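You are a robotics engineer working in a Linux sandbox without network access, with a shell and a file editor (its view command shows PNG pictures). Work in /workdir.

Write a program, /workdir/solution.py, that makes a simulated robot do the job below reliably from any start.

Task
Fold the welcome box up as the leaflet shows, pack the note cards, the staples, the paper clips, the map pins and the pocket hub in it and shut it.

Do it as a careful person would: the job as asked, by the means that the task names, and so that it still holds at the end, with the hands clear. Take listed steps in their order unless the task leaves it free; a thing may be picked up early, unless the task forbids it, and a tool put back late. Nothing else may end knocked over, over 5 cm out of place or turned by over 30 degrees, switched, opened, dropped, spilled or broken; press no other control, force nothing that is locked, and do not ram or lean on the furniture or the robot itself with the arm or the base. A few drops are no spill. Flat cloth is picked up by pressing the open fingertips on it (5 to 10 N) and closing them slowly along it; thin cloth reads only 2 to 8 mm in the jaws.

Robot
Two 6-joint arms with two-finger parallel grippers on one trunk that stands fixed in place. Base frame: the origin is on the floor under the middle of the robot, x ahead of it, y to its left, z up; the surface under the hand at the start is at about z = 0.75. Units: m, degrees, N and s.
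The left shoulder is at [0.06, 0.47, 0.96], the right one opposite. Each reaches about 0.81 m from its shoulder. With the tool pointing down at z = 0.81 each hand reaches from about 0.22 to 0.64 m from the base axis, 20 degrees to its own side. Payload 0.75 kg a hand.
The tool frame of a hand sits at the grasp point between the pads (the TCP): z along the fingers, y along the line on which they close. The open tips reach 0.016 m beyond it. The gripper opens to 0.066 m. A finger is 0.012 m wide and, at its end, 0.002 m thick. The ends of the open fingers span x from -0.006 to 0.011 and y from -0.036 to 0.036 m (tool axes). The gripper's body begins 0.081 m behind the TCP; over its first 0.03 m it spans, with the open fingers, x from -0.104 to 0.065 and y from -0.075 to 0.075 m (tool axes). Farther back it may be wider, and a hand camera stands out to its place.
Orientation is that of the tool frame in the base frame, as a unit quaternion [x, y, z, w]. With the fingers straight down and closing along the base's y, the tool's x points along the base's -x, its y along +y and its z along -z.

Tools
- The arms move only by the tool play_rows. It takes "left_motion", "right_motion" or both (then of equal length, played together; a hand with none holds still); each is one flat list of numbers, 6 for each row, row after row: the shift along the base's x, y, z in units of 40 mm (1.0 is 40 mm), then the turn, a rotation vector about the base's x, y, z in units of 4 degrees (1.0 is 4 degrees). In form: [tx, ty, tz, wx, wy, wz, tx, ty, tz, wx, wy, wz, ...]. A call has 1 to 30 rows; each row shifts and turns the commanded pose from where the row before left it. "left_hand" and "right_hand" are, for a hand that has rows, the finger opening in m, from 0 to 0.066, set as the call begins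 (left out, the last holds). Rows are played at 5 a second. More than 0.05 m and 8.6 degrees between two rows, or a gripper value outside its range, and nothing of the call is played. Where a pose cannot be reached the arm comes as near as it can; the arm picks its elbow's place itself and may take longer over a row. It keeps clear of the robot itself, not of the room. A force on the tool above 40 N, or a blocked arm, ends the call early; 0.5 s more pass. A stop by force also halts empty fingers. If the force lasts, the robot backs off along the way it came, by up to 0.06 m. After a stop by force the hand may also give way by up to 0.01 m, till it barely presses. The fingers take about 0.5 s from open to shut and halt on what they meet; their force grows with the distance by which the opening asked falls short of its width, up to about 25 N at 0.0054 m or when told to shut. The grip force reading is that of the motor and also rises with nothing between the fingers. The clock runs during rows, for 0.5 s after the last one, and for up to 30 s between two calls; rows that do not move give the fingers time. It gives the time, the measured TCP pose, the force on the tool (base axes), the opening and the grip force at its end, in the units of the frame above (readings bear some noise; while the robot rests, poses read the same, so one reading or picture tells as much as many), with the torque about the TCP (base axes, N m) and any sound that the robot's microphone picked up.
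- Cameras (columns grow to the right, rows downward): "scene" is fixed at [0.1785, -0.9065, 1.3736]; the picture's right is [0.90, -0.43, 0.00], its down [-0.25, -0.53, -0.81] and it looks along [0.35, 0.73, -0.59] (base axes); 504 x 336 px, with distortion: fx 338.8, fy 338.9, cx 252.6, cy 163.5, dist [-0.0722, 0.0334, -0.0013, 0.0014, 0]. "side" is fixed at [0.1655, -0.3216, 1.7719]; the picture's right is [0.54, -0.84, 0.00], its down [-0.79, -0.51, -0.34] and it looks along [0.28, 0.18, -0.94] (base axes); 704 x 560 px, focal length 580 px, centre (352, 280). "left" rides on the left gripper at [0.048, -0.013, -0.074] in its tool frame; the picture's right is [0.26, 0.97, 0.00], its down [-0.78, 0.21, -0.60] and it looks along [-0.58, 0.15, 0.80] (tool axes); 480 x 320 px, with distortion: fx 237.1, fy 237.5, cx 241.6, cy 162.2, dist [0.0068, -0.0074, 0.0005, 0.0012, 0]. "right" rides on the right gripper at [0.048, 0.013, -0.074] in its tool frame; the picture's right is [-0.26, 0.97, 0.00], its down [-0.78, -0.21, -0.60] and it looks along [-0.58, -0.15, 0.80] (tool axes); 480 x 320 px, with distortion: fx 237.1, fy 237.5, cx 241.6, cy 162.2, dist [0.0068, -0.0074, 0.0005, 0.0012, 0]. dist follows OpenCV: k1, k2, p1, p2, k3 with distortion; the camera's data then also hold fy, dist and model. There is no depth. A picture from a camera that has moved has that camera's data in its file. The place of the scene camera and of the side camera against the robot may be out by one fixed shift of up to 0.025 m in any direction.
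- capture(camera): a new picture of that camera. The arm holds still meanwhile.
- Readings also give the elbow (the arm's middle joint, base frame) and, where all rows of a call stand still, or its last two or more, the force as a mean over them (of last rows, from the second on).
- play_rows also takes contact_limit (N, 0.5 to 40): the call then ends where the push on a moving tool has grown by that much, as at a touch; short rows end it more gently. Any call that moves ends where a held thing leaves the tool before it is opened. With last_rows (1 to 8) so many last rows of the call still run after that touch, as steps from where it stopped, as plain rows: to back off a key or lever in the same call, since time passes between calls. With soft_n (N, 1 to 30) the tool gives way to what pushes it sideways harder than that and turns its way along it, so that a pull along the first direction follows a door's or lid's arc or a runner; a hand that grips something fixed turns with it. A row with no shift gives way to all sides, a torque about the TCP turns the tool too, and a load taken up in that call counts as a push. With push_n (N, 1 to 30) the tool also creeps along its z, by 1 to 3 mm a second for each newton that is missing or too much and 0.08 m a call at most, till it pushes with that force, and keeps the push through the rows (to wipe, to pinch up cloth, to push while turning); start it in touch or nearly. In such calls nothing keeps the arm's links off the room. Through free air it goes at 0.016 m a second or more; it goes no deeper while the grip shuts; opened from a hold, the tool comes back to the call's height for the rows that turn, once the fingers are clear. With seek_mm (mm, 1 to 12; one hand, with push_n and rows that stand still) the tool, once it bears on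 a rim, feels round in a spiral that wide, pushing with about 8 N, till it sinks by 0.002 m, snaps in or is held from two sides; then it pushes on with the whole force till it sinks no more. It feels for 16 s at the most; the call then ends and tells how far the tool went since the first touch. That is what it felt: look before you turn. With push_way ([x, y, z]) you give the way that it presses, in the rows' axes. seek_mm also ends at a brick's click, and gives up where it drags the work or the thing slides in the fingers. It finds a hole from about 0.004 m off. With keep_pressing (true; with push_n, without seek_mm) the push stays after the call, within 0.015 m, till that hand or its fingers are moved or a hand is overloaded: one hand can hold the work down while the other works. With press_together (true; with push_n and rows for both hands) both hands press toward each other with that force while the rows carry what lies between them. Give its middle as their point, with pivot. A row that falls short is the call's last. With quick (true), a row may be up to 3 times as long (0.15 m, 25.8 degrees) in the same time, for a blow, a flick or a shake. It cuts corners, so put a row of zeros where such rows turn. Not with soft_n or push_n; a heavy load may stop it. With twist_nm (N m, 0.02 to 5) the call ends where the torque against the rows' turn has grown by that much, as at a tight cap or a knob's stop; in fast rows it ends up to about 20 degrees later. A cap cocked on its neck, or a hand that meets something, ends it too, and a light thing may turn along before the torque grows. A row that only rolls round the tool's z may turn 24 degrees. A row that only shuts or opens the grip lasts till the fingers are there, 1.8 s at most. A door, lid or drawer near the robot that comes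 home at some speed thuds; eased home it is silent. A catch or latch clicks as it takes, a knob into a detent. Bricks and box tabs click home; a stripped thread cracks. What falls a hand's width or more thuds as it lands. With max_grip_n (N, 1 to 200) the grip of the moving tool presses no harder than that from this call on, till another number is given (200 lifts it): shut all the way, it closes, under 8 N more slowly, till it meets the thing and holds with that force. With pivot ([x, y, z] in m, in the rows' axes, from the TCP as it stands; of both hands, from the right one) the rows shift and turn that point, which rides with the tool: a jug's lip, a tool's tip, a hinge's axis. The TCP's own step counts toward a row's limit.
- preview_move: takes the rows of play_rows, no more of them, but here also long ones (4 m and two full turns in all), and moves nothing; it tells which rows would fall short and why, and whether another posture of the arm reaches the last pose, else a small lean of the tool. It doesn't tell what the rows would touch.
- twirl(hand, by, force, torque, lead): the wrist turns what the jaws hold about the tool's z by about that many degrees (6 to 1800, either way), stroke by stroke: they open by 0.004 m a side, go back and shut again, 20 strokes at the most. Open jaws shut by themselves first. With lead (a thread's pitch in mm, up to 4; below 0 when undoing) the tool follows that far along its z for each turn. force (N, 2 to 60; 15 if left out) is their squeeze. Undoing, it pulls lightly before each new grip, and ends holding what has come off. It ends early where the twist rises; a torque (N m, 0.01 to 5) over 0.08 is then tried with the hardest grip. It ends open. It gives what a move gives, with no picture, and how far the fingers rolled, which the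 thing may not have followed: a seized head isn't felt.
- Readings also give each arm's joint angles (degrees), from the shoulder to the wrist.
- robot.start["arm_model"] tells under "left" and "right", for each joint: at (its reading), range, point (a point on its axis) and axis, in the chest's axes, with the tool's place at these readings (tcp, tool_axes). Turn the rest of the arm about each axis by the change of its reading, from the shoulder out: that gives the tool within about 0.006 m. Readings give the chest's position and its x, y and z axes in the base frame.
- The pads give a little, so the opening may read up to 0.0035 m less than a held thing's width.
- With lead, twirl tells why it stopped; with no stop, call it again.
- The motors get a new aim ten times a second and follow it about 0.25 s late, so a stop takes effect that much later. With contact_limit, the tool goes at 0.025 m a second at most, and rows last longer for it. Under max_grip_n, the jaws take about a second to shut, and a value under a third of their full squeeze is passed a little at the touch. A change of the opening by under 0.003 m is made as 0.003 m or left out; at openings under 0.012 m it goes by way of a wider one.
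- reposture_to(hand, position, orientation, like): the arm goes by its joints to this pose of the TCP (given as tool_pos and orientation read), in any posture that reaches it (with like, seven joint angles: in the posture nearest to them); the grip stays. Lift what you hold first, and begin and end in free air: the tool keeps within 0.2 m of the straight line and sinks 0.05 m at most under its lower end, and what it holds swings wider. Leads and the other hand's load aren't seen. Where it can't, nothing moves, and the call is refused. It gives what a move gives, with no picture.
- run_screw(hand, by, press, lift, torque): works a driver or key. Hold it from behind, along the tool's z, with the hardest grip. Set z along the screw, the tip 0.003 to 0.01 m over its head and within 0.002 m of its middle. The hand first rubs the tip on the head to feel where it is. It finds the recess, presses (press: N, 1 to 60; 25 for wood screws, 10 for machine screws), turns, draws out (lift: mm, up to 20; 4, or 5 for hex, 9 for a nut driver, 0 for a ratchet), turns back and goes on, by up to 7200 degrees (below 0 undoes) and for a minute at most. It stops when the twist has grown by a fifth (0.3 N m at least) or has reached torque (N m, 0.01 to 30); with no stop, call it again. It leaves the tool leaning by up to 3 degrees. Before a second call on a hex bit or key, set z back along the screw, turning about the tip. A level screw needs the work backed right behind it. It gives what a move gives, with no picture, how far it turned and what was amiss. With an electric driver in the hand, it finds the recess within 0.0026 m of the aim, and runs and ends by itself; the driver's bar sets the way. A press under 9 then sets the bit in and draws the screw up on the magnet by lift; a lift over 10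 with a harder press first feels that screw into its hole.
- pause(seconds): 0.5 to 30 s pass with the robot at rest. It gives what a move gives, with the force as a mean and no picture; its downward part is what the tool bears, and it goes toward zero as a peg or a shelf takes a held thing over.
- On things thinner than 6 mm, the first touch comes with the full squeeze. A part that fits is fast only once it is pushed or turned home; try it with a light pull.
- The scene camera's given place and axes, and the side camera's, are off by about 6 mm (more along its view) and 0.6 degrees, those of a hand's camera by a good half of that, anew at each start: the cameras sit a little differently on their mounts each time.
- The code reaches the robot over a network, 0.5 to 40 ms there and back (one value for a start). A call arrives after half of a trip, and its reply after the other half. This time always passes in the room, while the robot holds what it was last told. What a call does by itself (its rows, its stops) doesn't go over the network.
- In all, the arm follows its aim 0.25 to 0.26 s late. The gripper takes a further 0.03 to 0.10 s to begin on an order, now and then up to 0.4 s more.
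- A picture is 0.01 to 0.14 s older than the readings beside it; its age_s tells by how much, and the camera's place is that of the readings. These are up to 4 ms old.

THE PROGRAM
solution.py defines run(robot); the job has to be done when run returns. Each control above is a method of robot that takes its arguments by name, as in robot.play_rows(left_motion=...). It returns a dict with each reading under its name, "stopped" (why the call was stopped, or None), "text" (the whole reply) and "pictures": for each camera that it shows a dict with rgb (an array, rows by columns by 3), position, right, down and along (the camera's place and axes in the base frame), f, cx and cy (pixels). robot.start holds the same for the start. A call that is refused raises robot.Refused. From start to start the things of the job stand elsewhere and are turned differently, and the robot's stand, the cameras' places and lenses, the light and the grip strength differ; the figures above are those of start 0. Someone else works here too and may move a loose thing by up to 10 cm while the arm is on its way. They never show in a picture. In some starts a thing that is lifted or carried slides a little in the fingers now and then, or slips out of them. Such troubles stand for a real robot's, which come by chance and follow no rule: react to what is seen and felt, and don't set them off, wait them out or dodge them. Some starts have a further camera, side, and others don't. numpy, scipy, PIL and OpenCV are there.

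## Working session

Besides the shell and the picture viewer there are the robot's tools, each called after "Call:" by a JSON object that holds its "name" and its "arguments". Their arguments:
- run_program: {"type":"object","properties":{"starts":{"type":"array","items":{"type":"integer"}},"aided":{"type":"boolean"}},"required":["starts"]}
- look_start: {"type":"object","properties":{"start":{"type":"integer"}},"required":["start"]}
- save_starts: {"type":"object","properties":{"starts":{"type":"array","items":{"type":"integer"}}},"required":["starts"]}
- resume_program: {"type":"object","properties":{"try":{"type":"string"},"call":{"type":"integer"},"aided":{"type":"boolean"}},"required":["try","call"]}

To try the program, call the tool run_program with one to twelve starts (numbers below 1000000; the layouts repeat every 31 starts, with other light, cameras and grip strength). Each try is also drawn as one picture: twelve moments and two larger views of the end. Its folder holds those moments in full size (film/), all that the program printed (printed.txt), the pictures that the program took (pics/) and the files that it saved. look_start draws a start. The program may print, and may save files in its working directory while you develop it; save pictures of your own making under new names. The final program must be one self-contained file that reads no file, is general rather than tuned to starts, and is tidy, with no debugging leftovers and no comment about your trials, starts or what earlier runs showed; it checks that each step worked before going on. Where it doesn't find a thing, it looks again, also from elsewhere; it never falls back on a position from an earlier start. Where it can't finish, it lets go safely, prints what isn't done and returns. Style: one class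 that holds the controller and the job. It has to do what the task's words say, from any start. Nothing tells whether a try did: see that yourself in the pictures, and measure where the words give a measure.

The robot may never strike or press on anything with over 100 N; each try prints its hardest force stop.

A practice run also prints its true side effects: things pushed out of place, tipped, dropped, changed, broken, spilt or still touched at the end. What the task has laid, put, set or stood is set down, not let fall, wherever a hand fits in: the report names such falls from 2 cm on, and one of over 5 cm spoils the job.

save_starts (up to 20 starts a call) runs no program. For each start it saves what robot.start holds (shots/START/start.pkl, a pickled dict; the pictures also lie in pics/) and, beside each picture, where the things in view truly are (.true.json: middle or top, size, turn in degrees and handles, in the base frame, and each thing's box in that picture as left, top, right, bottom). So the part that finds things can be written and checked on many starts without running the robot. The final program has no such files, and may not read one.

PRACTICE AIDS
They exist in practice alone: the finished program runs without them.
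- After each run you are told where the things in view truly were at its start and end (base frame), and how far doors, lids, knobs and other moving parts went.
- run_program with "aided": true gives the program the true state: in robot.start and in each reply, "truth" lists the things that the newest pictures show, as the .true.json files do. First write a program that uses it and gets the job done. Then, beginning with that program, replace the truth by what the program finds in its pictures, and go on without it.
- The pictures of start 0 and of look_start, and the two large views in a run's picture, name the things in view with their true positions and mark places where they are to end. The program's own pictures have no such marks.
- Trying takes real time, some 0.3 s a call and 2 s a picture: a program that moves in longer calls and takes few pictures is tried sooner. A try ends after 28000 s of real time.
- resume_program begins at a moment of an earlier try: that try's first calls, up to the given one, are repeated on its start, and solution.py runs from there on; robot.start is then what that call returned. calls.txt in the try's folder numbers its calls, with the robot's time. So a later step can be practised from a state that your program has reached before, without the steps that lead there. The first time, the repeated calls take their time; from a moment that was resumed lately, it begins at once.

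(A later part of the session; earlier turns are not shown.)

```bash
cd /workdir && ls && wc -l p/*.py
```

```text
__pycache__
ed.py
lib.py
m1.py
m2.py
m3.py
m4.py
mk
mm
mock.py
o
oo
p
pics
runs
shots
show.py
solution.py
src
start0
t1.py
t10.py
t11.py
t12.py
t13.py
t14.py
t15.py
t16.py
t17.py
t18.py
t19.py
t2.py
t20.py
t21.py
t22.py
t23.py
t24.py
t25.py
t26.py
t27.py
t28.py
t3.py
t4.py
t5.py
t6.py
t7.py
t8.py
t9.py
v
   315 p/1geom.py
   232 p/1see.py
   284 p/2arm.py
   179 p/3see.py
   251 p/4job.py
    95 p/5front.py
   157 p/6lid.py
   113 p/7pack.py
    56 p/8run.py
    97 p/dev.py
    11 p/x.py
  1790 total
```

```bash
cd /workdir && cat p/4job.py
```

```text
    # ------------------------------------------------------------------ moving and holding the box

    def crease(self, name, along=0.0, turned=False):
        """The frame on a panel's crease, fixed to its parent or turned with it: x outward, z toward the box's inside."""
        panel = PANELS[name]
        return panel_frames(self.place, self.angle)[name if turned else panel.parent] @ panel.crease @ pose((0, along, 0))

    def arrange(self, plan):
        """Slides the box to the nearest place where the plan finds a good way, and gives that way."""
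        for slack in (0, 8, 16, 24):
            place, way = self.search_places(plan, slack, 1.8) or self.search_places(plan, slack, 0.7) or (None, None)
            if place is self.place:
                self.make_room(way.hand, way.path)
                return way
            if place is None:
                break
            self.shift_box(place)
        raise Trouble("there is no place where the hands get at the box")

    def search_places(self, plan, slack, stride):
        """Tries the places that the box can be slid to, nearest first, skipping those within a stride of a bad one."""
        here, rim = self.place, on_panels(pose(), self.angle, EDGES.panel[::3], EDGES.middle[::3])

        def room(place):
            return min(self.furniture_room(apply(place, rim), TABLE + 0.02) - 0.01,
                       self.table_room(apply(place, [(0, -0.08, 0), (0, 0.08, 0)])).min() - 0.045)

        moves = np.array(list(product(np.arange(-16, 17) * 0.015, np.arange(-13, 14) * 0.03, rad(range(-176, 177, 8)) if self.handles() else [0])))
        moves = moves[np.argsort(norm(moves * SHIFT_COST, axis=1))]
        least, skip, found, best = min(0, room(here)), np.zeros(len(moves), bool), None, 2 * POOR
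        for i, (x, y, turn) in enumerate(moves):
            cost = 3 + norm(moves[i] * SHIFT_COST) if i else 0
            if GOOD - slack - cost <= best:
                break
            place = pose((x, y, 0)) @ here @ pose(R=rot_z(turn)) if i else here
            if skip[i] or room(place) < least or any(room(blend(here, place, s)) < least - 0.003 for s in np.linspace(0.1, 0.9, 7)):
                continue
            cost += 300 * max(0, -room(place)) * (i > 0)
            self.place, self.bar = place, max(POOR, best + cost - 4)
            way = plan()
            self.place, self.bar = here, POOR
            if not way or (i and not self.shift_way(place)):
                skip |= norm((moves - moves[i]) * SHIFT_COST, axis=1) < stride
            elif (score := min(way.score + slack * (i == 0), GOOD - slack) - cost) > best:
                found, best = (place, way), score
            else:
                skip |= norm((moves - moves[i]) * SHIFT_COST, axis=1) < 0.6 * stride
        return found

    def handles(self):
        return [name for name in ("left side", "right side") if self.angle[name] > 75]

    def shift_way(self, goal):
        """To take a standing side near its top, or else to press on the floor, and to slide the box to a place."""
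        if self.handles():
            grips = [tip_at(self.crease(name, 0, True), (0.022, 0, 0), axes((-1, lean, -0.1), (0, 0, side)))
                     for name, side, lean in product(self.handles(), (1, -1), (0, -0.5, 0.5))]
            ways = [Rec(hand=hand, grip=grip, cost=20 + 20 * grip[2, 2]) for hand, grip in product(SHOULDER, grips)]
        else:
            ways = [Rec(hand=hand, grip=leaning(hand, apply(self.place, (x, 0.01, BOARD + 0.0001 * tilt)), tilt), cost=0.1 * tilt + 150 * abs(x))
                    for hand, tilt, x in product(SHOULDER, (0, 20, 35), (0, 0.06, -0.06))]
        return self.best(ways, lambda way, s: blend(self.place, goal, s) @ inverse(self.place) @ way.grip, np.linspace([0], 1, 9), 0.03)

    def shift_box(self, goal):
        way = self.shift_way(goal)
        hand = way.hand
        self.park(OTHER[hand])
        self.travel(hand, pose((0, 0, 0.04)) @ way.grip, opening=0.03 if self.handles() else WIDE, max_grip_n=200)
        self.move(hand, way.grip, speed=0.05)
        if self.handles():
            self.stay(hand, opening=0)
            self.move(hand, *way.poses[1:], speed=0.07, spin=18)
            self.stay(hand, opening=0.024)
        else:
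            self.press(hand, 10)
            self.move(hand, *way.poses[1:], speed=0.05, force=3.3 * unit(goal[:3, 3] - self.place[:3, 3]) - (0, 0, 10))
            self.stay(hand, 2, force=(0, 0, -10))
        self.place = goal
        self.let_go(hand, 0.045)
        self.look(hand)

    def holds_at(self, points):
        """The ways in which a hand could hold the box down at one of these points of it."""
        return [Rec(hand=hand, down=leaning(hand, point + (0, 0, 0.008 * np.sin(rad(tilt))), tilt, 0, swing), cost=0.05 * tilt + 0.4 * i)
                for hand, (i, point), tilt, swing in product(SHOULDER, enumerate(apply(self.place, points)), (10, 28, 38, 46, 54), (0, -30, 30, -60, 60))]

    @staticmethod
    def over(hold, height):
        return pose((0, 0, height)) @ hold.down

    def hold_down(self, hold, newtons):
        self.travel(hold.hand, self.over(hold, 0.02), opening=0.02, max_grip_n=200)
        self.move(hold.hand, hold.down, speed=0.04)
        self.press(hold.hand, newtons)

    def let_go(self, hand, height=0.08):
        """Takes the load off the fingertips without dragging them, and lifts them."""
        start = self.aim(hand)
        inward = unit((SHOULDER[hand] - start[:3, 3]) * (1, 1, 0))
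        for lift in ((0, 0, height), (0, 0, height) + 0.3 * height * inward, (0, 0, 0.025), (0, 0, 0.012)):
            poses = [pose((0, 0, z)) @ start for z in (0.0005, 0.001, 0.0015, 0.002, 0.003, 0.006, 0.012) if self.arm[hand].force.any()]
            if joint_path(hand, in_rows(start, poses + [pose(lift) @ start], 0.1, 30), self.arm[hand].q):
                break
        self.move(hand, *poses, pose(lift) @ start, force=(0, 0, 0))

    # ------------------------------------------------------------------ folding

    def stance(self, way, pin, opening, tilt, z=0.0):
        """One fingertip on the card beside a crease, the other out over the panel, tilted toward the first."""
        z += BOARD / 2 + 0.0015 * np.sin(rad(tilt))
        R, tip = axes((0, 0, -1), (way.side, 0, 0)), (0, -way.side * opening / 2, TIP)
        T = tip_at(way.frame, (-pin, 0, z), rot_y(-rad(tilt)) @ R, tip)
        for _ in range(3 if way.planar and tilt > 0 else 0):
            out = way.frame[:3, :3].T @ (T[:3, 3] - SHOULDER[way.hand])
            lean = np.arctan(out[1] / out[0] * np.sin(rad(tilt)))
            T = tip_at(way.frame, (-pin, 0, z + 0.0055 * abs(np.sin(lean))), rot_y(-rad(tilt)) @ rot_x(lean) @ R, tip)
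        return T

    def pinch_way(self, name):
        frame, ways = self.crease(name), []
        for hand, side, planar in product(SHOULDER, (1, -1), (False, True)):
            out = frame[:3, :3].T @ (frame[:3, 3] - SHOULDER[hand])
            if not planar or abs(out[1]) < 0.4 * out[0]:
                ways.append(Rec(hand=hand, frame=frame, side=side, planar=planar, cost=2 * planar))
        steps = [(0.015, WIDE, 0, 0.06), (0.015, WIDE, -3), (0.019, 0.055, 25), (0.019, 0.055, 50), (0.036, 0.025, 50), (0.052, 0.025, 42)]
        return self.best(ways, self.stance, steps, 0.05)

    def fold(self, name, least, goal):
        """Rolls a panel over, stroke by stroke, till it stays at the least angle or beyond."""
        length = apply(inverse(PANELS[name].crease), np.c_[PANELS[name].outline, PANELS[name].outline[:, 0]])[:, 0].max()
        hold = goal / self.keep
        for _ in range(9):
            angle = self.angle[name]
            if angle >= least:
                return
            way = self.arrange(lambda: self.pinch_way(name))
            self.stroke(way, max(0, angle), length + 0.047 * (name == "wall top"), hold)
            self.angle[name] = min(goal, angle + 29)
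            self.look(way.hand, name)
            self.p(name, f"hold {hold:.0f} set {self.angle[name]:.1f} score {way.score:.0f}")
            if angle > 0.8 * goal:
                hold = min(170, hold + (goal - self.angle[name]) / self.keep)
        raise Trouble(f"the {name} doesn't stay up")

    def stroke(self, way, angle, length, goal):
        """One finger pins the card inside the crease; the other takes the panel by its edge and rolls it over."""
        hand, fresh, slides, reach = way.hand, angle < 8, angle > 52, length * np.cos(rad(angle))
        pin = min(1.1 * length, WIDE - reach - 0.009) if slides else min(0.019, WIDE - reach - 0.0045)
        span = min(WIDE, pin + max(0, reach) + 0.009)
        most = deg(np.arcsin(min(0.766, 0.73 * length / pin))) if slides else min(50, goal - angle - 7)
        bite = jaw_gap(length, pin, angle, 0)
        least = min(jaw_gap(length, pin, goal, most) - 0.001, length - 0.004)

        def stance(opening, tilt, z=0.0):
            return self.stance(way, pin, opening, tilt, z)

        def on_table(opening, tilt, gap=-0.001, z=0.0):
            return self.stance(way, opening - reach - gap, opening, tilt, z + max(0, -BOARD - opening * rad(tilt)))

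        if fresh:                                         # the jaws are to bite just as the outer fingertip leaves the table
            self.travel(hand, on_table(span, -4.2, 0.004, 0.025), 0.8, opening=span, max_grip_n=200)
            self.move(hand, on_table(span, -4.2, 0.004, 0.005), speed=0.06)
            self.move(hand, on_table(span, -4.2, 0.004, -0.001), on_table(span, -4.2), speed=0.012)
            self.press(hand, 24)
            self.move(hand, *map(on_table, np.linspace(span, bite, 4)[1:], (-3.4, -2.2, -1)), opening=max(least, bite - 0.02), max_grip_n=10)
        else:
            self.travel(hand, stance(span, 0, 0.012 + length * np.sin(rad(angle))), 0.8, opening=span, max_grip_n=200)
            self.move(hand, stance(span, 0, 0.004), speed=0.06)
            self.move(hand, stance(span, 0), speed=0.02)
            self.press(hand, 22)
            if not slides:
                self.move(hand, stance(bite, 0), speed=0.007, opening=max(least, bite - 0.02), max_grip_n=10)
        self.await_jaws(hand)
        self.note(hand, f"closed pin {pin:.3f}")
        down, usual = 21, np.clip(self.reading[hand + "_ft_force"][2], 21, 24)
        extra = 0
        for tilts in np.split(most * np.linspace(0, 1, 25) ** 0.85, (5, 10, 14, 18, 22)):
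            stiff = fresh and tilts[0] < 30               # a fresh crease resists most as it gives, and more when hurried
            span, grip = self.opening(hand), dict(max_grip_n=11 - tilts[-1] / 10 if length > 0.05 else 12 if stiff else 10)
            if tilts[0]:
                down = np.clip(down + 0.8 * (usual + extra - self.reading[hand + "_ft_force"][2]), 12, 21)
            extra = 5 * stiff
            if slides:
                asked = max(least, jaw_gap(length, pin, np.interp(tilts[-1], (0, most), (angle + 12, goal)), tilts[-1]) - 0.0025)
                grip = dict(opening=asked, max_grip_n=18 if tilts[-1] < most else 200)
            spans = np.linspace(span, asked + 0.002 if slides else span - 0.002, len(tilts))
            self.move(hand, *map(stance, spans, tilts), spin=5 if stiff else 30,
                      force=(0, 0, -down - extra) - way.frame[:3, 0] * max(extra, tilts[-1] / 20), **grip)
            self.note(hand, f"tilt {tilts[-1]:.0f}")
        self.wait(7)
        self.stay(hand, force=0.5 * self.arm[hand].force)
        span = min(WIDE, self.opening(hand) + 0.008)
        self.move(hand, *[stance(span, most)] * 2, opening=span, max_grip_n=200, force=(0, 0, -7))
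        self.move(hand, *[stance(WIDE, t) for t in np.linspace(most, 0, 9)[1:]], opening=WIDE, spin=40)
        self.let_go(hand, 0.055)

    @staticmethod
    def turned(way, angle, lift=0.0):
        """A grip on a panel that stands at this angle."""
        return pose((0, 0, lift)) @ way.frame @ pose(R=rot_y(-rad(angle))) @ way.grip

    def ear_way(self, name, goal):
        """To take an ear from above and turn it, while the other hand holds the flat end of the box down."""
        frame = self.crease(name)
        up, x = np.sign(frame[2, 1]), np.sign(PANELS[name].crease[0, 3])
        ways = [Rec(hand=hand, frame=frame, cost=0.2 * lean,
                    grip=tip_at(pose(), (0.038 + 0.0006 * lean, up * 0.002, 0), axes((np.tan(rad(lean)), -up, 0), (0, 0, side))))
                for hand, side, lean in product(SHOULDER, (1, -1), (0, 20) if "front" in name else (0,))]
        points = [(-0.08 * x, -0.165, BOARD), (0, -0.165, BOARD), (0.08 * x, -0.165, BOARD), (-0.06 * x, 0.2, BOARD), (-0.06 * x, 0.26, BOARD)]
        return self.best(ways, self.turned, np.linspace([self.angle[name]], goal, 8), 0, self.holds_at(points))

    def fold_ear(self, name, low, high):
        """Turns an ear past its place, or back from it, till it rests between these angles."""
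        goal, over = (low + high) / 2, 0
        for _ in range(5):
            angle = self.angle[name]
            if low <= angle <= high:
                return
            turn = min(168, (goal + over) / self.keep) if angle < low else goal
            way = self.arrange(lambda: self.ear_way(name, turn))
            hand = way.hand
            self.hold_down(way.hold, 14)
            self.travel(hand, self.turned(way, angle, 0.035), 0.83, opening=0.022, max_grip_n=200)
            self.move(hand, self.turned(way, angle), speed=0.06)
            self.stay(hand, opening=0)
            self.move(hand, *[self.turned(way, a, 0.002) for a in np.linspace(angle, turn, 22)], spin=41)
            self.wait(8)
            self.note(hand, "turned")
            self.move(hand, *[self.turned(way, a, 0.002) for a in np.linspace(turn, goal, 9)[1:]], spin=41)
            self.angle[PANELS[name].parent] = 93.0        # this also sets the side upright again
            way.frame = self.crease(name)
            self.move(hand, self.turned(way, goal), speed=0.015)
            self.stay(hand, opening=0.018)
            self.move(hand, self.turned(way, goal, 0.04))
            self.let_go(way.hold.hand)
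            self.angle.update({name: goal, PANELS[name].parent: 89.0})
            self.look(hand, name)
            self.p(name, f"turn {turn:.0f} set {self.angle[name]:.1f} score {way.score:.0f}")
            over += np.clip(goal - self.angle[name], 0, 6)
        raise Trouble(f"the {name} doesn't stay turned in")

    def fold_pair(self, panel, least, goal):
        for name in sorted(("left " + panel, "right " + panel), key=lambda name: -getattr(self.pinch_way(name), "score", -99)):
            self.persist(lambda: self.fold(name, least, goal), name)

    def turn_ears(self):
        for end, low, high in (("back ear", 87, 96), ("front ear", 84, 90)):
            for name in ("left " + end, "right " + end):
                self.look(nearer_hand(self.place), name)
                self.persist(lambda: self.fold_ear(name, low, high), name)
```

```bash
cd /workdir && cat p/5front.py p/8run.py p/dev.py v/xfull.py
```

```text
    # ------------------------------------------------------------------ the front wall

    @staticmethod
    def straddle(way, x, z, tilt, opening):
        """The outer fingertip at this place against a crease, the tool tilted away from the box."""
        R = rot_y(rad(tilt)) @ axes((0, 0, -1), (way.side, 0, 0)) @ rot_y(rad(way.lean * np.interp(tilt, (0, 50), (1, way.stays))))
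        return tip_at(way.frame, (x, 0, z), R, (0, way.side * opening / 2, TIP))

    def straddle_way(self, name, steps, leans, moves):
        ways = [Rec(hand=hand, side=side, lean=lean, stays=stays, frame=frame, cost=0.08 * abs(lean) * (1 + 2 * stays))
                for frame in (self.crease(name, 0.025), self.crease(name, -0.025))
                for hand, side, lean, stays in product(SHOULDER, (1, -1), leans, (0, 0.5)) if lean or not stays]
        return self.best(ways, self.straddle, steps, steps[0][3], self.holds_at(FLOOR_HOLDS), moves)

    def raise_front(self):
        """One finger goes under the inner wall, which is bent up, and lifts it, with the front wall, on an arc."""
        walls = rad(np.linspace(0, 80, 9))
        steps = [(0.112, 0.04, 42, 0.05), (0.106, 0.014, 42, 0.05), (0.08, 0.007, 44, 0.05)]
        for wall in walls:
            x, _, z = rot_y(-wall) @ ((0.048, 0, 0) + rot_y(-rad(self.angle["wall top"] + 14)) @ (0.031, 0, -BOARD / 2))
            steps.append((x, z, 50, 0.05))
        way = self.arrange(lambda: self.straddle_way("front wall", steps, (0, 35, -35), {"front wall": 80, "wall top": 55}))
        hand = way.hand
        self.hold_down(way.hold, 19)
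        self.travel(hand, way.poses[0], 0.86, opening=0.05, max_grip_n=200)
        self.move(hand, *way.poses[1:3], speed=0.05)
        for wall, T in zip(walls, way.poses[3:]):
            self.move(hand, T, speed=0.04, force=way.frame[:3, :3] @ rot_y(-wall - 0.26) @ (0, 0, 4))
            self.catch_up(hand)
            self.note(hand, f"raise {deg(wall):.0f}")
        self.wait(6)
        self.move(hand, self.straddle(way, 0.1, 0.055, 50, 0.05), force=(0, 0, 0))
        self.angle["front wall"] = 44.0
        self.let_go(way.hold.hand)
        self.look(hand, "front wall", "wall top")
        if self.angle["front wall"] < 30:
            raise Trouble("the front wall didn't stay up")

    def lock_front(self):
        """One finger rolls the inner wall over and down; the other holds the front wall upright against it."""
        steps, leans = [step[:4] for step in LOCKING], (0, 20, -20, 35, -35, 45, -45)
        way = self.arrange(lambda: self.straddle_way("front wall", steps, leans, {"front wall": 90, "wall top": 90}))
        self.p("lock", way.hand, way.side, way.lean, way.stays, round(way.score))
        hand = way.hand
        self.hold_down(way.hold, 19)
        self.travel(hand, way.poses[0], 0.88, opening=LOCKING[0][3], max_grip_n=200)
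        for T, (*_, opening, inward, down) in zip(way.poses[1:], LOCKING[1:]):
            self.move(hand, T, speed=0.03, spin=14, force=way.frame[:3, :3] @ (-inward, 0, -down), opening=opening * (opening > 0.01))
            self.catch_up(hand)
            self.note(hand, f"lock {_}")
        for tilt in (6, -7) * 4:                          # rocking the jaws works the tabs over the floor
            self.await_jaws(hand)
            self.note(hand, "squeezed")
            if tilt > 0 and self.opening(hand) < 0.0105:
                break
            self.move(hand, self.straddle(way, 0.002, 0.006, tilt, self.opening(hand)), spin=14, force=(0, 0, 1))
        closed = self.opening(hand) < 0.0115
        self.stay(hand, 10, max_grip_n=9, force=(0, 0, 0))
        self.note(hand, "eased")
        self.stay(hand, opening=0.024 if closed else WIDE, max_grip_n=200)
        self.let_go(hand, 0.06)
        self.let_go(way.hold.hand)
        self.check_front(way.hold.hand, LOCKED if closed else SPRUNG)

    def check_front(self, hand, expected):
        self.angle.update(expected)
        self.look(hand, states=(expected, SPRUNG))
        if self.angle["front wall"] < 75:
            raise Trouble("the front wall sprang open again")

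    def press_on(self, point, newtons):
        """Presses straight down on a point of the box."""
        def plan():
            ways = [Rec(hand=hand, down=tip_at(self.place, point, rot_y(rad(tilt)) @ axes((0, 0, -1), (side, 0, 0)), (0.0025, 0, TIP)), cost=0.2 * abs(tilt))
                    for hand, side, tilt in product(SHOULDER, (1, -1), (0, -15, 15))]
            return self.best(ways, self.over, [[0.04], [0]], 0.02)

        way = self.arrange(plan)
        self.hold_down(way, newtons)
        self.wait(3)
        self.note(way.hand, "pressed")
        self.let_go(way.hand, 0.04)

    def seat_front(self):
        """Locks the front wall, and presses on its top till both tabs have clicked home."""
        if self.angle["front wall"] < 75:
            self.clicks = 0
            self.lock_front()
        for x in (0, 0.056, -0.056):
            self.press_on((x, -0.0756, 0.051), 24)
            self.p("clicks", self.clicks)
            self.check_front(nearer_hand(self.place), SEATED)
            if self.clicks >= 2:
                break

    # ------------------------------------------------------------------ the job

    def back_off(self):
        """Takes the load off both hands, opens them a little and draws them out of the work."""
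        for hand in sorted(SHOULDER, key=lambda hand: -self.arm[hand].force[2]):
            if self.arm[hand].command is not None and self.aim(hand)[2, 3] < TABLE + 0.16:
                with suppress(Trouble):
                    self.stay(hand, 3, opening=self.opening(hand) + 0.012, max_grip_n=200, force=(0, 0, 0))
                with suppress(Trouble):
                    self.move(hand, self.aim(hand) @ pose((0, 0, -0.05)), speed=0.05)
                with suppress(Trouble):
                    self.let_go(hand, 0.04)

    def persist(self, step, *names, states=({},)):
        """Does a step; after trouble it backs off, looks at the box and the named panels, and tries again."""
        for attempt in range(4):
            try:
                if attempt:
                    self.look(nearer_hand(self.place), *names, states=states)
                return step()
            except Trouble as trouble:
                self.p("TROUBLE", trouble)
                self.back_off()
                if attempt == 3:
                    raise

    def build_front(self):
        self.persist(partial(self.fold, "wall top", 20, 40), "wall top")
        self.persist(self.raise_front, "front wall", "wall top")
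        self.persist(self.seat_front, states=(RAISED, SPRUNG, LOCKED))

    def build_back(self):
        self.fold_pair("lid wing", 88, 94)
        self.persist(lambda: self.fold("lid flap", 50, 58), "lid flap")
        self.persist(self.lift_lid, "back wall", "lid")
        self.persist(self.raise_back, "back wall", "lid")

    def work(self):
        steps = {"finding the blank": self.survey, "raising the sides": lambda: self.fold_pair("side", 86.5, 94),
                 "turning the ears in": self.turn_ears, "locking the front wall": self.build_front,
                 "raising the back wall": self.build_back}
        steps |= {f"packing the {name}": partial(self.persist, partial(self.pack, name)) for name in GOODS}
        steps["shutting the lid"] = partial(self.persist, self.shut, "back wall", "lid", "lid flap")
        try:
            for what in list(steps):
                steps[what]()
                self.mark(what)
                del steps[what]
        except Trouble as trouble:
            print(f"Not done: {', '.join(steps)}; {trouble}.")
            self.p("NOT DONE", trouble)
            self.back_off()
        for hand in SHOULDER:
            with suppress(Trouble):
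                self.park(hand)


import sys, pickle, copy, time, traceback
np.set_printoptions(precision=4,suppress=True,linewidth=200)
KNOWN=('taken','stopped','text','t','truth','pictures','chest position','chest axes','arm_model')
def short(k): return ''.join(w[0] for w in k.split())
class Dev(BoxPacker):
    def __init__(s,robot,state=None):
        super().__init__(robot); s.log=[]; s.calls=[]; s.truth={}; s.n=0; s.out=[]; s.states={}; s.last={}; s.gauge=np.eye(4)
        if state:
            s.__dict__.update(pickle.load(open(f'/workdir/runs/{state[0]}/states.pkl','rb'))[state[1]])
            if state[0]<'076': s.fresh=set(s.truth); s.gauge=s.place@inverse(s.truebox())
        s.verbose=False; s.rescue=False; s.take(robot.start)
    def p(s,*a):
        if a[0] in('TROUBLE','NOT DONE'): a=(s.n,a[0],str(a[1]).split(':')[0],'/'.join(f.name for f in traceback.extract_tb(a[1].__traceback__)[1:] if f.name[0]!='<'))
        s.out.append(' '.join(str(x) for x in a)); open('live.txt','a').write(s.out[-1]+'\n')
    def mark(s,name=None):
        s.states[s.n]=copy.deepcopy({k:v for k,v in s.__dict__.items() if k not in('robot','reading','log','out','states','light','calls') and not callable(v)})
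        if name: s.p('MARK',name,s.n,'t',s.reading['t'])
    def call(s,control,**a):
        s.n+=1; r=s.take(super().call(control,**a))
        st=[f for f in traceback.extract_stack() if f.name not in('<module>','call','play','move','stay','wait','persist','<lambda>','work','job','run')]
        s.calls.append(dict(n=s.n,control=control,where=[(f.name,f.lineno) for f in st[-3:]],stop=r.get('stopped'),t=s.reading['t'],**{h:dict(F=s.reading[h+'_ft_force'],M=s.reading[h+'_moment'],op=s.opening(h),g=s.reading[h+'_grasp_force'],q=s.joints(h),aim=A.q,ff=A.force,lag=A.lag,cmd=A.command,read=s.read_joints(h)) for h,A in s.arm.items()}))
        if control=='capture':
            c=a['camera']; s.log.append(dict(cam=c,tag=str(s.n),pic=r['pictures'][c],r={k:v for k,v in s.reading.items() if k not in('pictures','truth','text')},truth=dict(s.truth),fresh=s.fresh))
        return r
    def take(s,r):
        s.fresh=set()
        for t in r.get('truth') or []:
            k=t['name'].replace('welcome box ',''); s.truth[k]=t; s.fresh.add(k)
        if r.get('stopped'): s.p(s.n,'gave' if 'left the tool' in r['stopped'] else 'STOP '+r['stopped'][11:].split('(the read')[0].replace('the force on the tool passed its limit at',''))
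        for k in r:
            if k not in KNOWN and not k.startswith(('left_','right_','stopped in')) and 'allow a turn' not in k and k!='stops so far': s.p(s.n,'NOTE',k[:60],':',str(r[k])[:90])
        return r
    def cap(s,c): s.call('capture',camera=c)
    def truebox(s):
        tr=s.truth; a=[(0,0)];b=[tr['welcome box']['centre'][:2]]
        for k,p in PANELS.items():
            if p.parent=='floor' and k in s.fresh: a.append(p.crease[:2,3]);b.append(tr[k]['pivot'][:2])
        a=np.array(a)@[1,1j];b=np.array(b)@[1,1j]
        yaw=np.angle(((b-b.mean())*np.conj(a-a.mean())).sum()+0.01*np.exp(1j*rad(tr['welcome box']['yaw']))); c=b.mean()-a.mean()*np.exp(1j*yaw)
        return s.gauge@pose([c.real,c.imag,0.75],rot_z(yaw))
    def perr(s,A,B=None):
        B=s.truebox() if B is None else B
        return ' '.join(f'{v:.1f}' for v in (*(A[:2,3]-B[:2,3])*1000,deg(wrap(2*(heading(A)-heading(B))))/2))
    def shown(s,k,t):
        new=abs(s.last.get(k,0)-t['now'])>1.2
        if new: s.last[k]=t['now']
        return new
    def tr(s):
        if 'welcome box' not in s.fresh: return ''
        b=s.truth['welcome box']
        return ' '.join(map(str,['@',*b['centre'][:2],round(b['yaw'])%360,f"tilt{b['tilt']}" if b['tilt'] else '',*[short(k)+'='+str(round(t['now'])) for k,t in s.truth.items() if 'now' in t and k in s.fresh and s.shown(k,t)]]))
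    def note(s,h,tag=''):
        if not s.verbose: return
        if isinstance(s.verbose,str): s.cap(OTHER[h] if s.verbose=='other' else s.verbose)
        B=s.place[:3,:3]; s.mark()
        s.p(f'{s.n:3d}',tag,'e',*(B.T@(s.tool(h)[:3,3]-s.aim(h)[:3,3])*1000).round().astype(int),'F',*(B.T@s.reading[h+'_ft_force']).round().astype(int),'op',round(s.opening(h)*1000,1),round(s.reading[h+'_grasp_force']),s.tr())
    def track(s,view,expected,names,reach):
        s.log[-1]['track']=dict(pose=view.pose,mask=np.packbits(np.isnan(view.shade)),names=names,reach=reach,place=s.place,angle=dict(expected))
        f=super().track(view,expected,names,reach)
        if "welcome box" in s.fresh and expected!=s.angle and abs(expected["front wall"]-s.truth["front wall"]["now"])>20: s.p(s.n,"alt",round(f.hits),round(f.share,2)); return f
        if 'welcome box' in s.fresh:
            bad={k:round(f.angles[k]-s.truth[k]['now']) for k in PANELS if k in s.fresh and abs(f.angles[k]-s.truth[k]['now'])>2.5 and ('ear' not in k or k in names or s.angle[k])}
            s.p(s.n,'look',view.hand[0],'' if f.sure else 'UNSURE',f'{f.hits:.0f} {f.share:.2f} err',s.perr(f.place),*[f'{short(k)}{v:+d}' for k,v in bad.items()],s.tr())
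            if s.rescue and f.sure and (any(abs(v)>8 for v in bad.values()) or norm(f.place[:2,3]-s.truebox()[:2,3])>0.008):
                s.p('RESCUE'); f.place=s.truebox(); f.angles.update({k:s.truth[k]['now'] for k in bad}); s.angle.update({k:s.truth[k]['now'] for k in bad})
        else: s.p(s.n,'look',view.hand[0],f.sure,f'{f.hits:.0f} {f.share:.2f}',*[f'{short(k)}={f.angles[k]:.0f}' for k in names])
        return f
    def spot(s,view,name,near,reach):
        f=super().spot(view,name,near,reach); s.log[-1].setdefault('spots',[]).append((name,near,reach,view.pose))
        if name==s.now: s.p(s.n,'spot',short(name),f'{s.score:.2f}',name in s.fresh and f is not None and s.perr(f,s.item(name)),s.inbox(name))
        return f
    def item(s,k): return s.gauge@pose(s.truth[k]['centre'],rot_z(rad(s.truth[k]['yaw'])))
    def inbox(s,k):
        T=inverse(s.truebox())@s.item(k)
        return f"in {(T[:3,3]*1000).round()} {deg(heading(T))%180:.0f} t{s.truth[k]['tilt']}" if k in s.fresh and norm(T[:2,3])<.13 else ''
    def pack(s,name):
        s.now=name; s.mark(); super().pack(name)
    def look(s,*a,**k):
        v=super().look(*a,**k); s.mark(); return v
    def shift_box(s,goal):
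        s.p('shift to',goal[:2,3].round(3),round(deg(heading(goal)))%360); super().shift_box(goal)
    def survey(s):
        super().survey(); cv2.imwrite('light.png',np.uint8(np.clip(np.nan_to_num(s.light),0,1.2)*200)[::-1,::-1])
        for h,a in s.arm.items(): s.p(h,deg(a.offset).round(1),(a.eye[:3,3]*1000).round(1))
        if s.truth:
            s.fresh=set(s.truth); t=s.truth.get('goods tray')
            s.p('box err',s.perr(s.place),s.tr(),'tray err',t and s.perr(s.tray,pose(t['centre'],rot_z(rad(t['yaw'])))),'edge',s.near_limit[1][[0,-1]].round(3))
            s.gauge=s.place@inverse(s.truebox())
        s.mark('surveyed')
def run(robot):
    t0=time.time(); d=Dev(robot,STATE)
    try: job(d)
    except Exception: d.p('EXC',repr(sys.exc_info()[1]),*[f'{f.name}:{f.lineno}' for f in traceback.extract_tb(sys.exc_info()[2])[1:]])
    d.p('real',round(time.time()-t0),'cpu',round(time.process_time()),'sim',d.reading['t'],'calls',d.n)
    pickle.dump(d.log,open('log.pkl','wb')); pickle.dump(d.calls,open('calls.pkl','wb')); pickle.dump(d.states,open('states.pkl','wb')); open('out.txt','w').write('\n'.join(d.out)+'\n')
STATE=None
def job(d): d.work(); d.cap('scene'); d.last={}; d.p('END',d.tr(),'clicks',d.clicks)
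```

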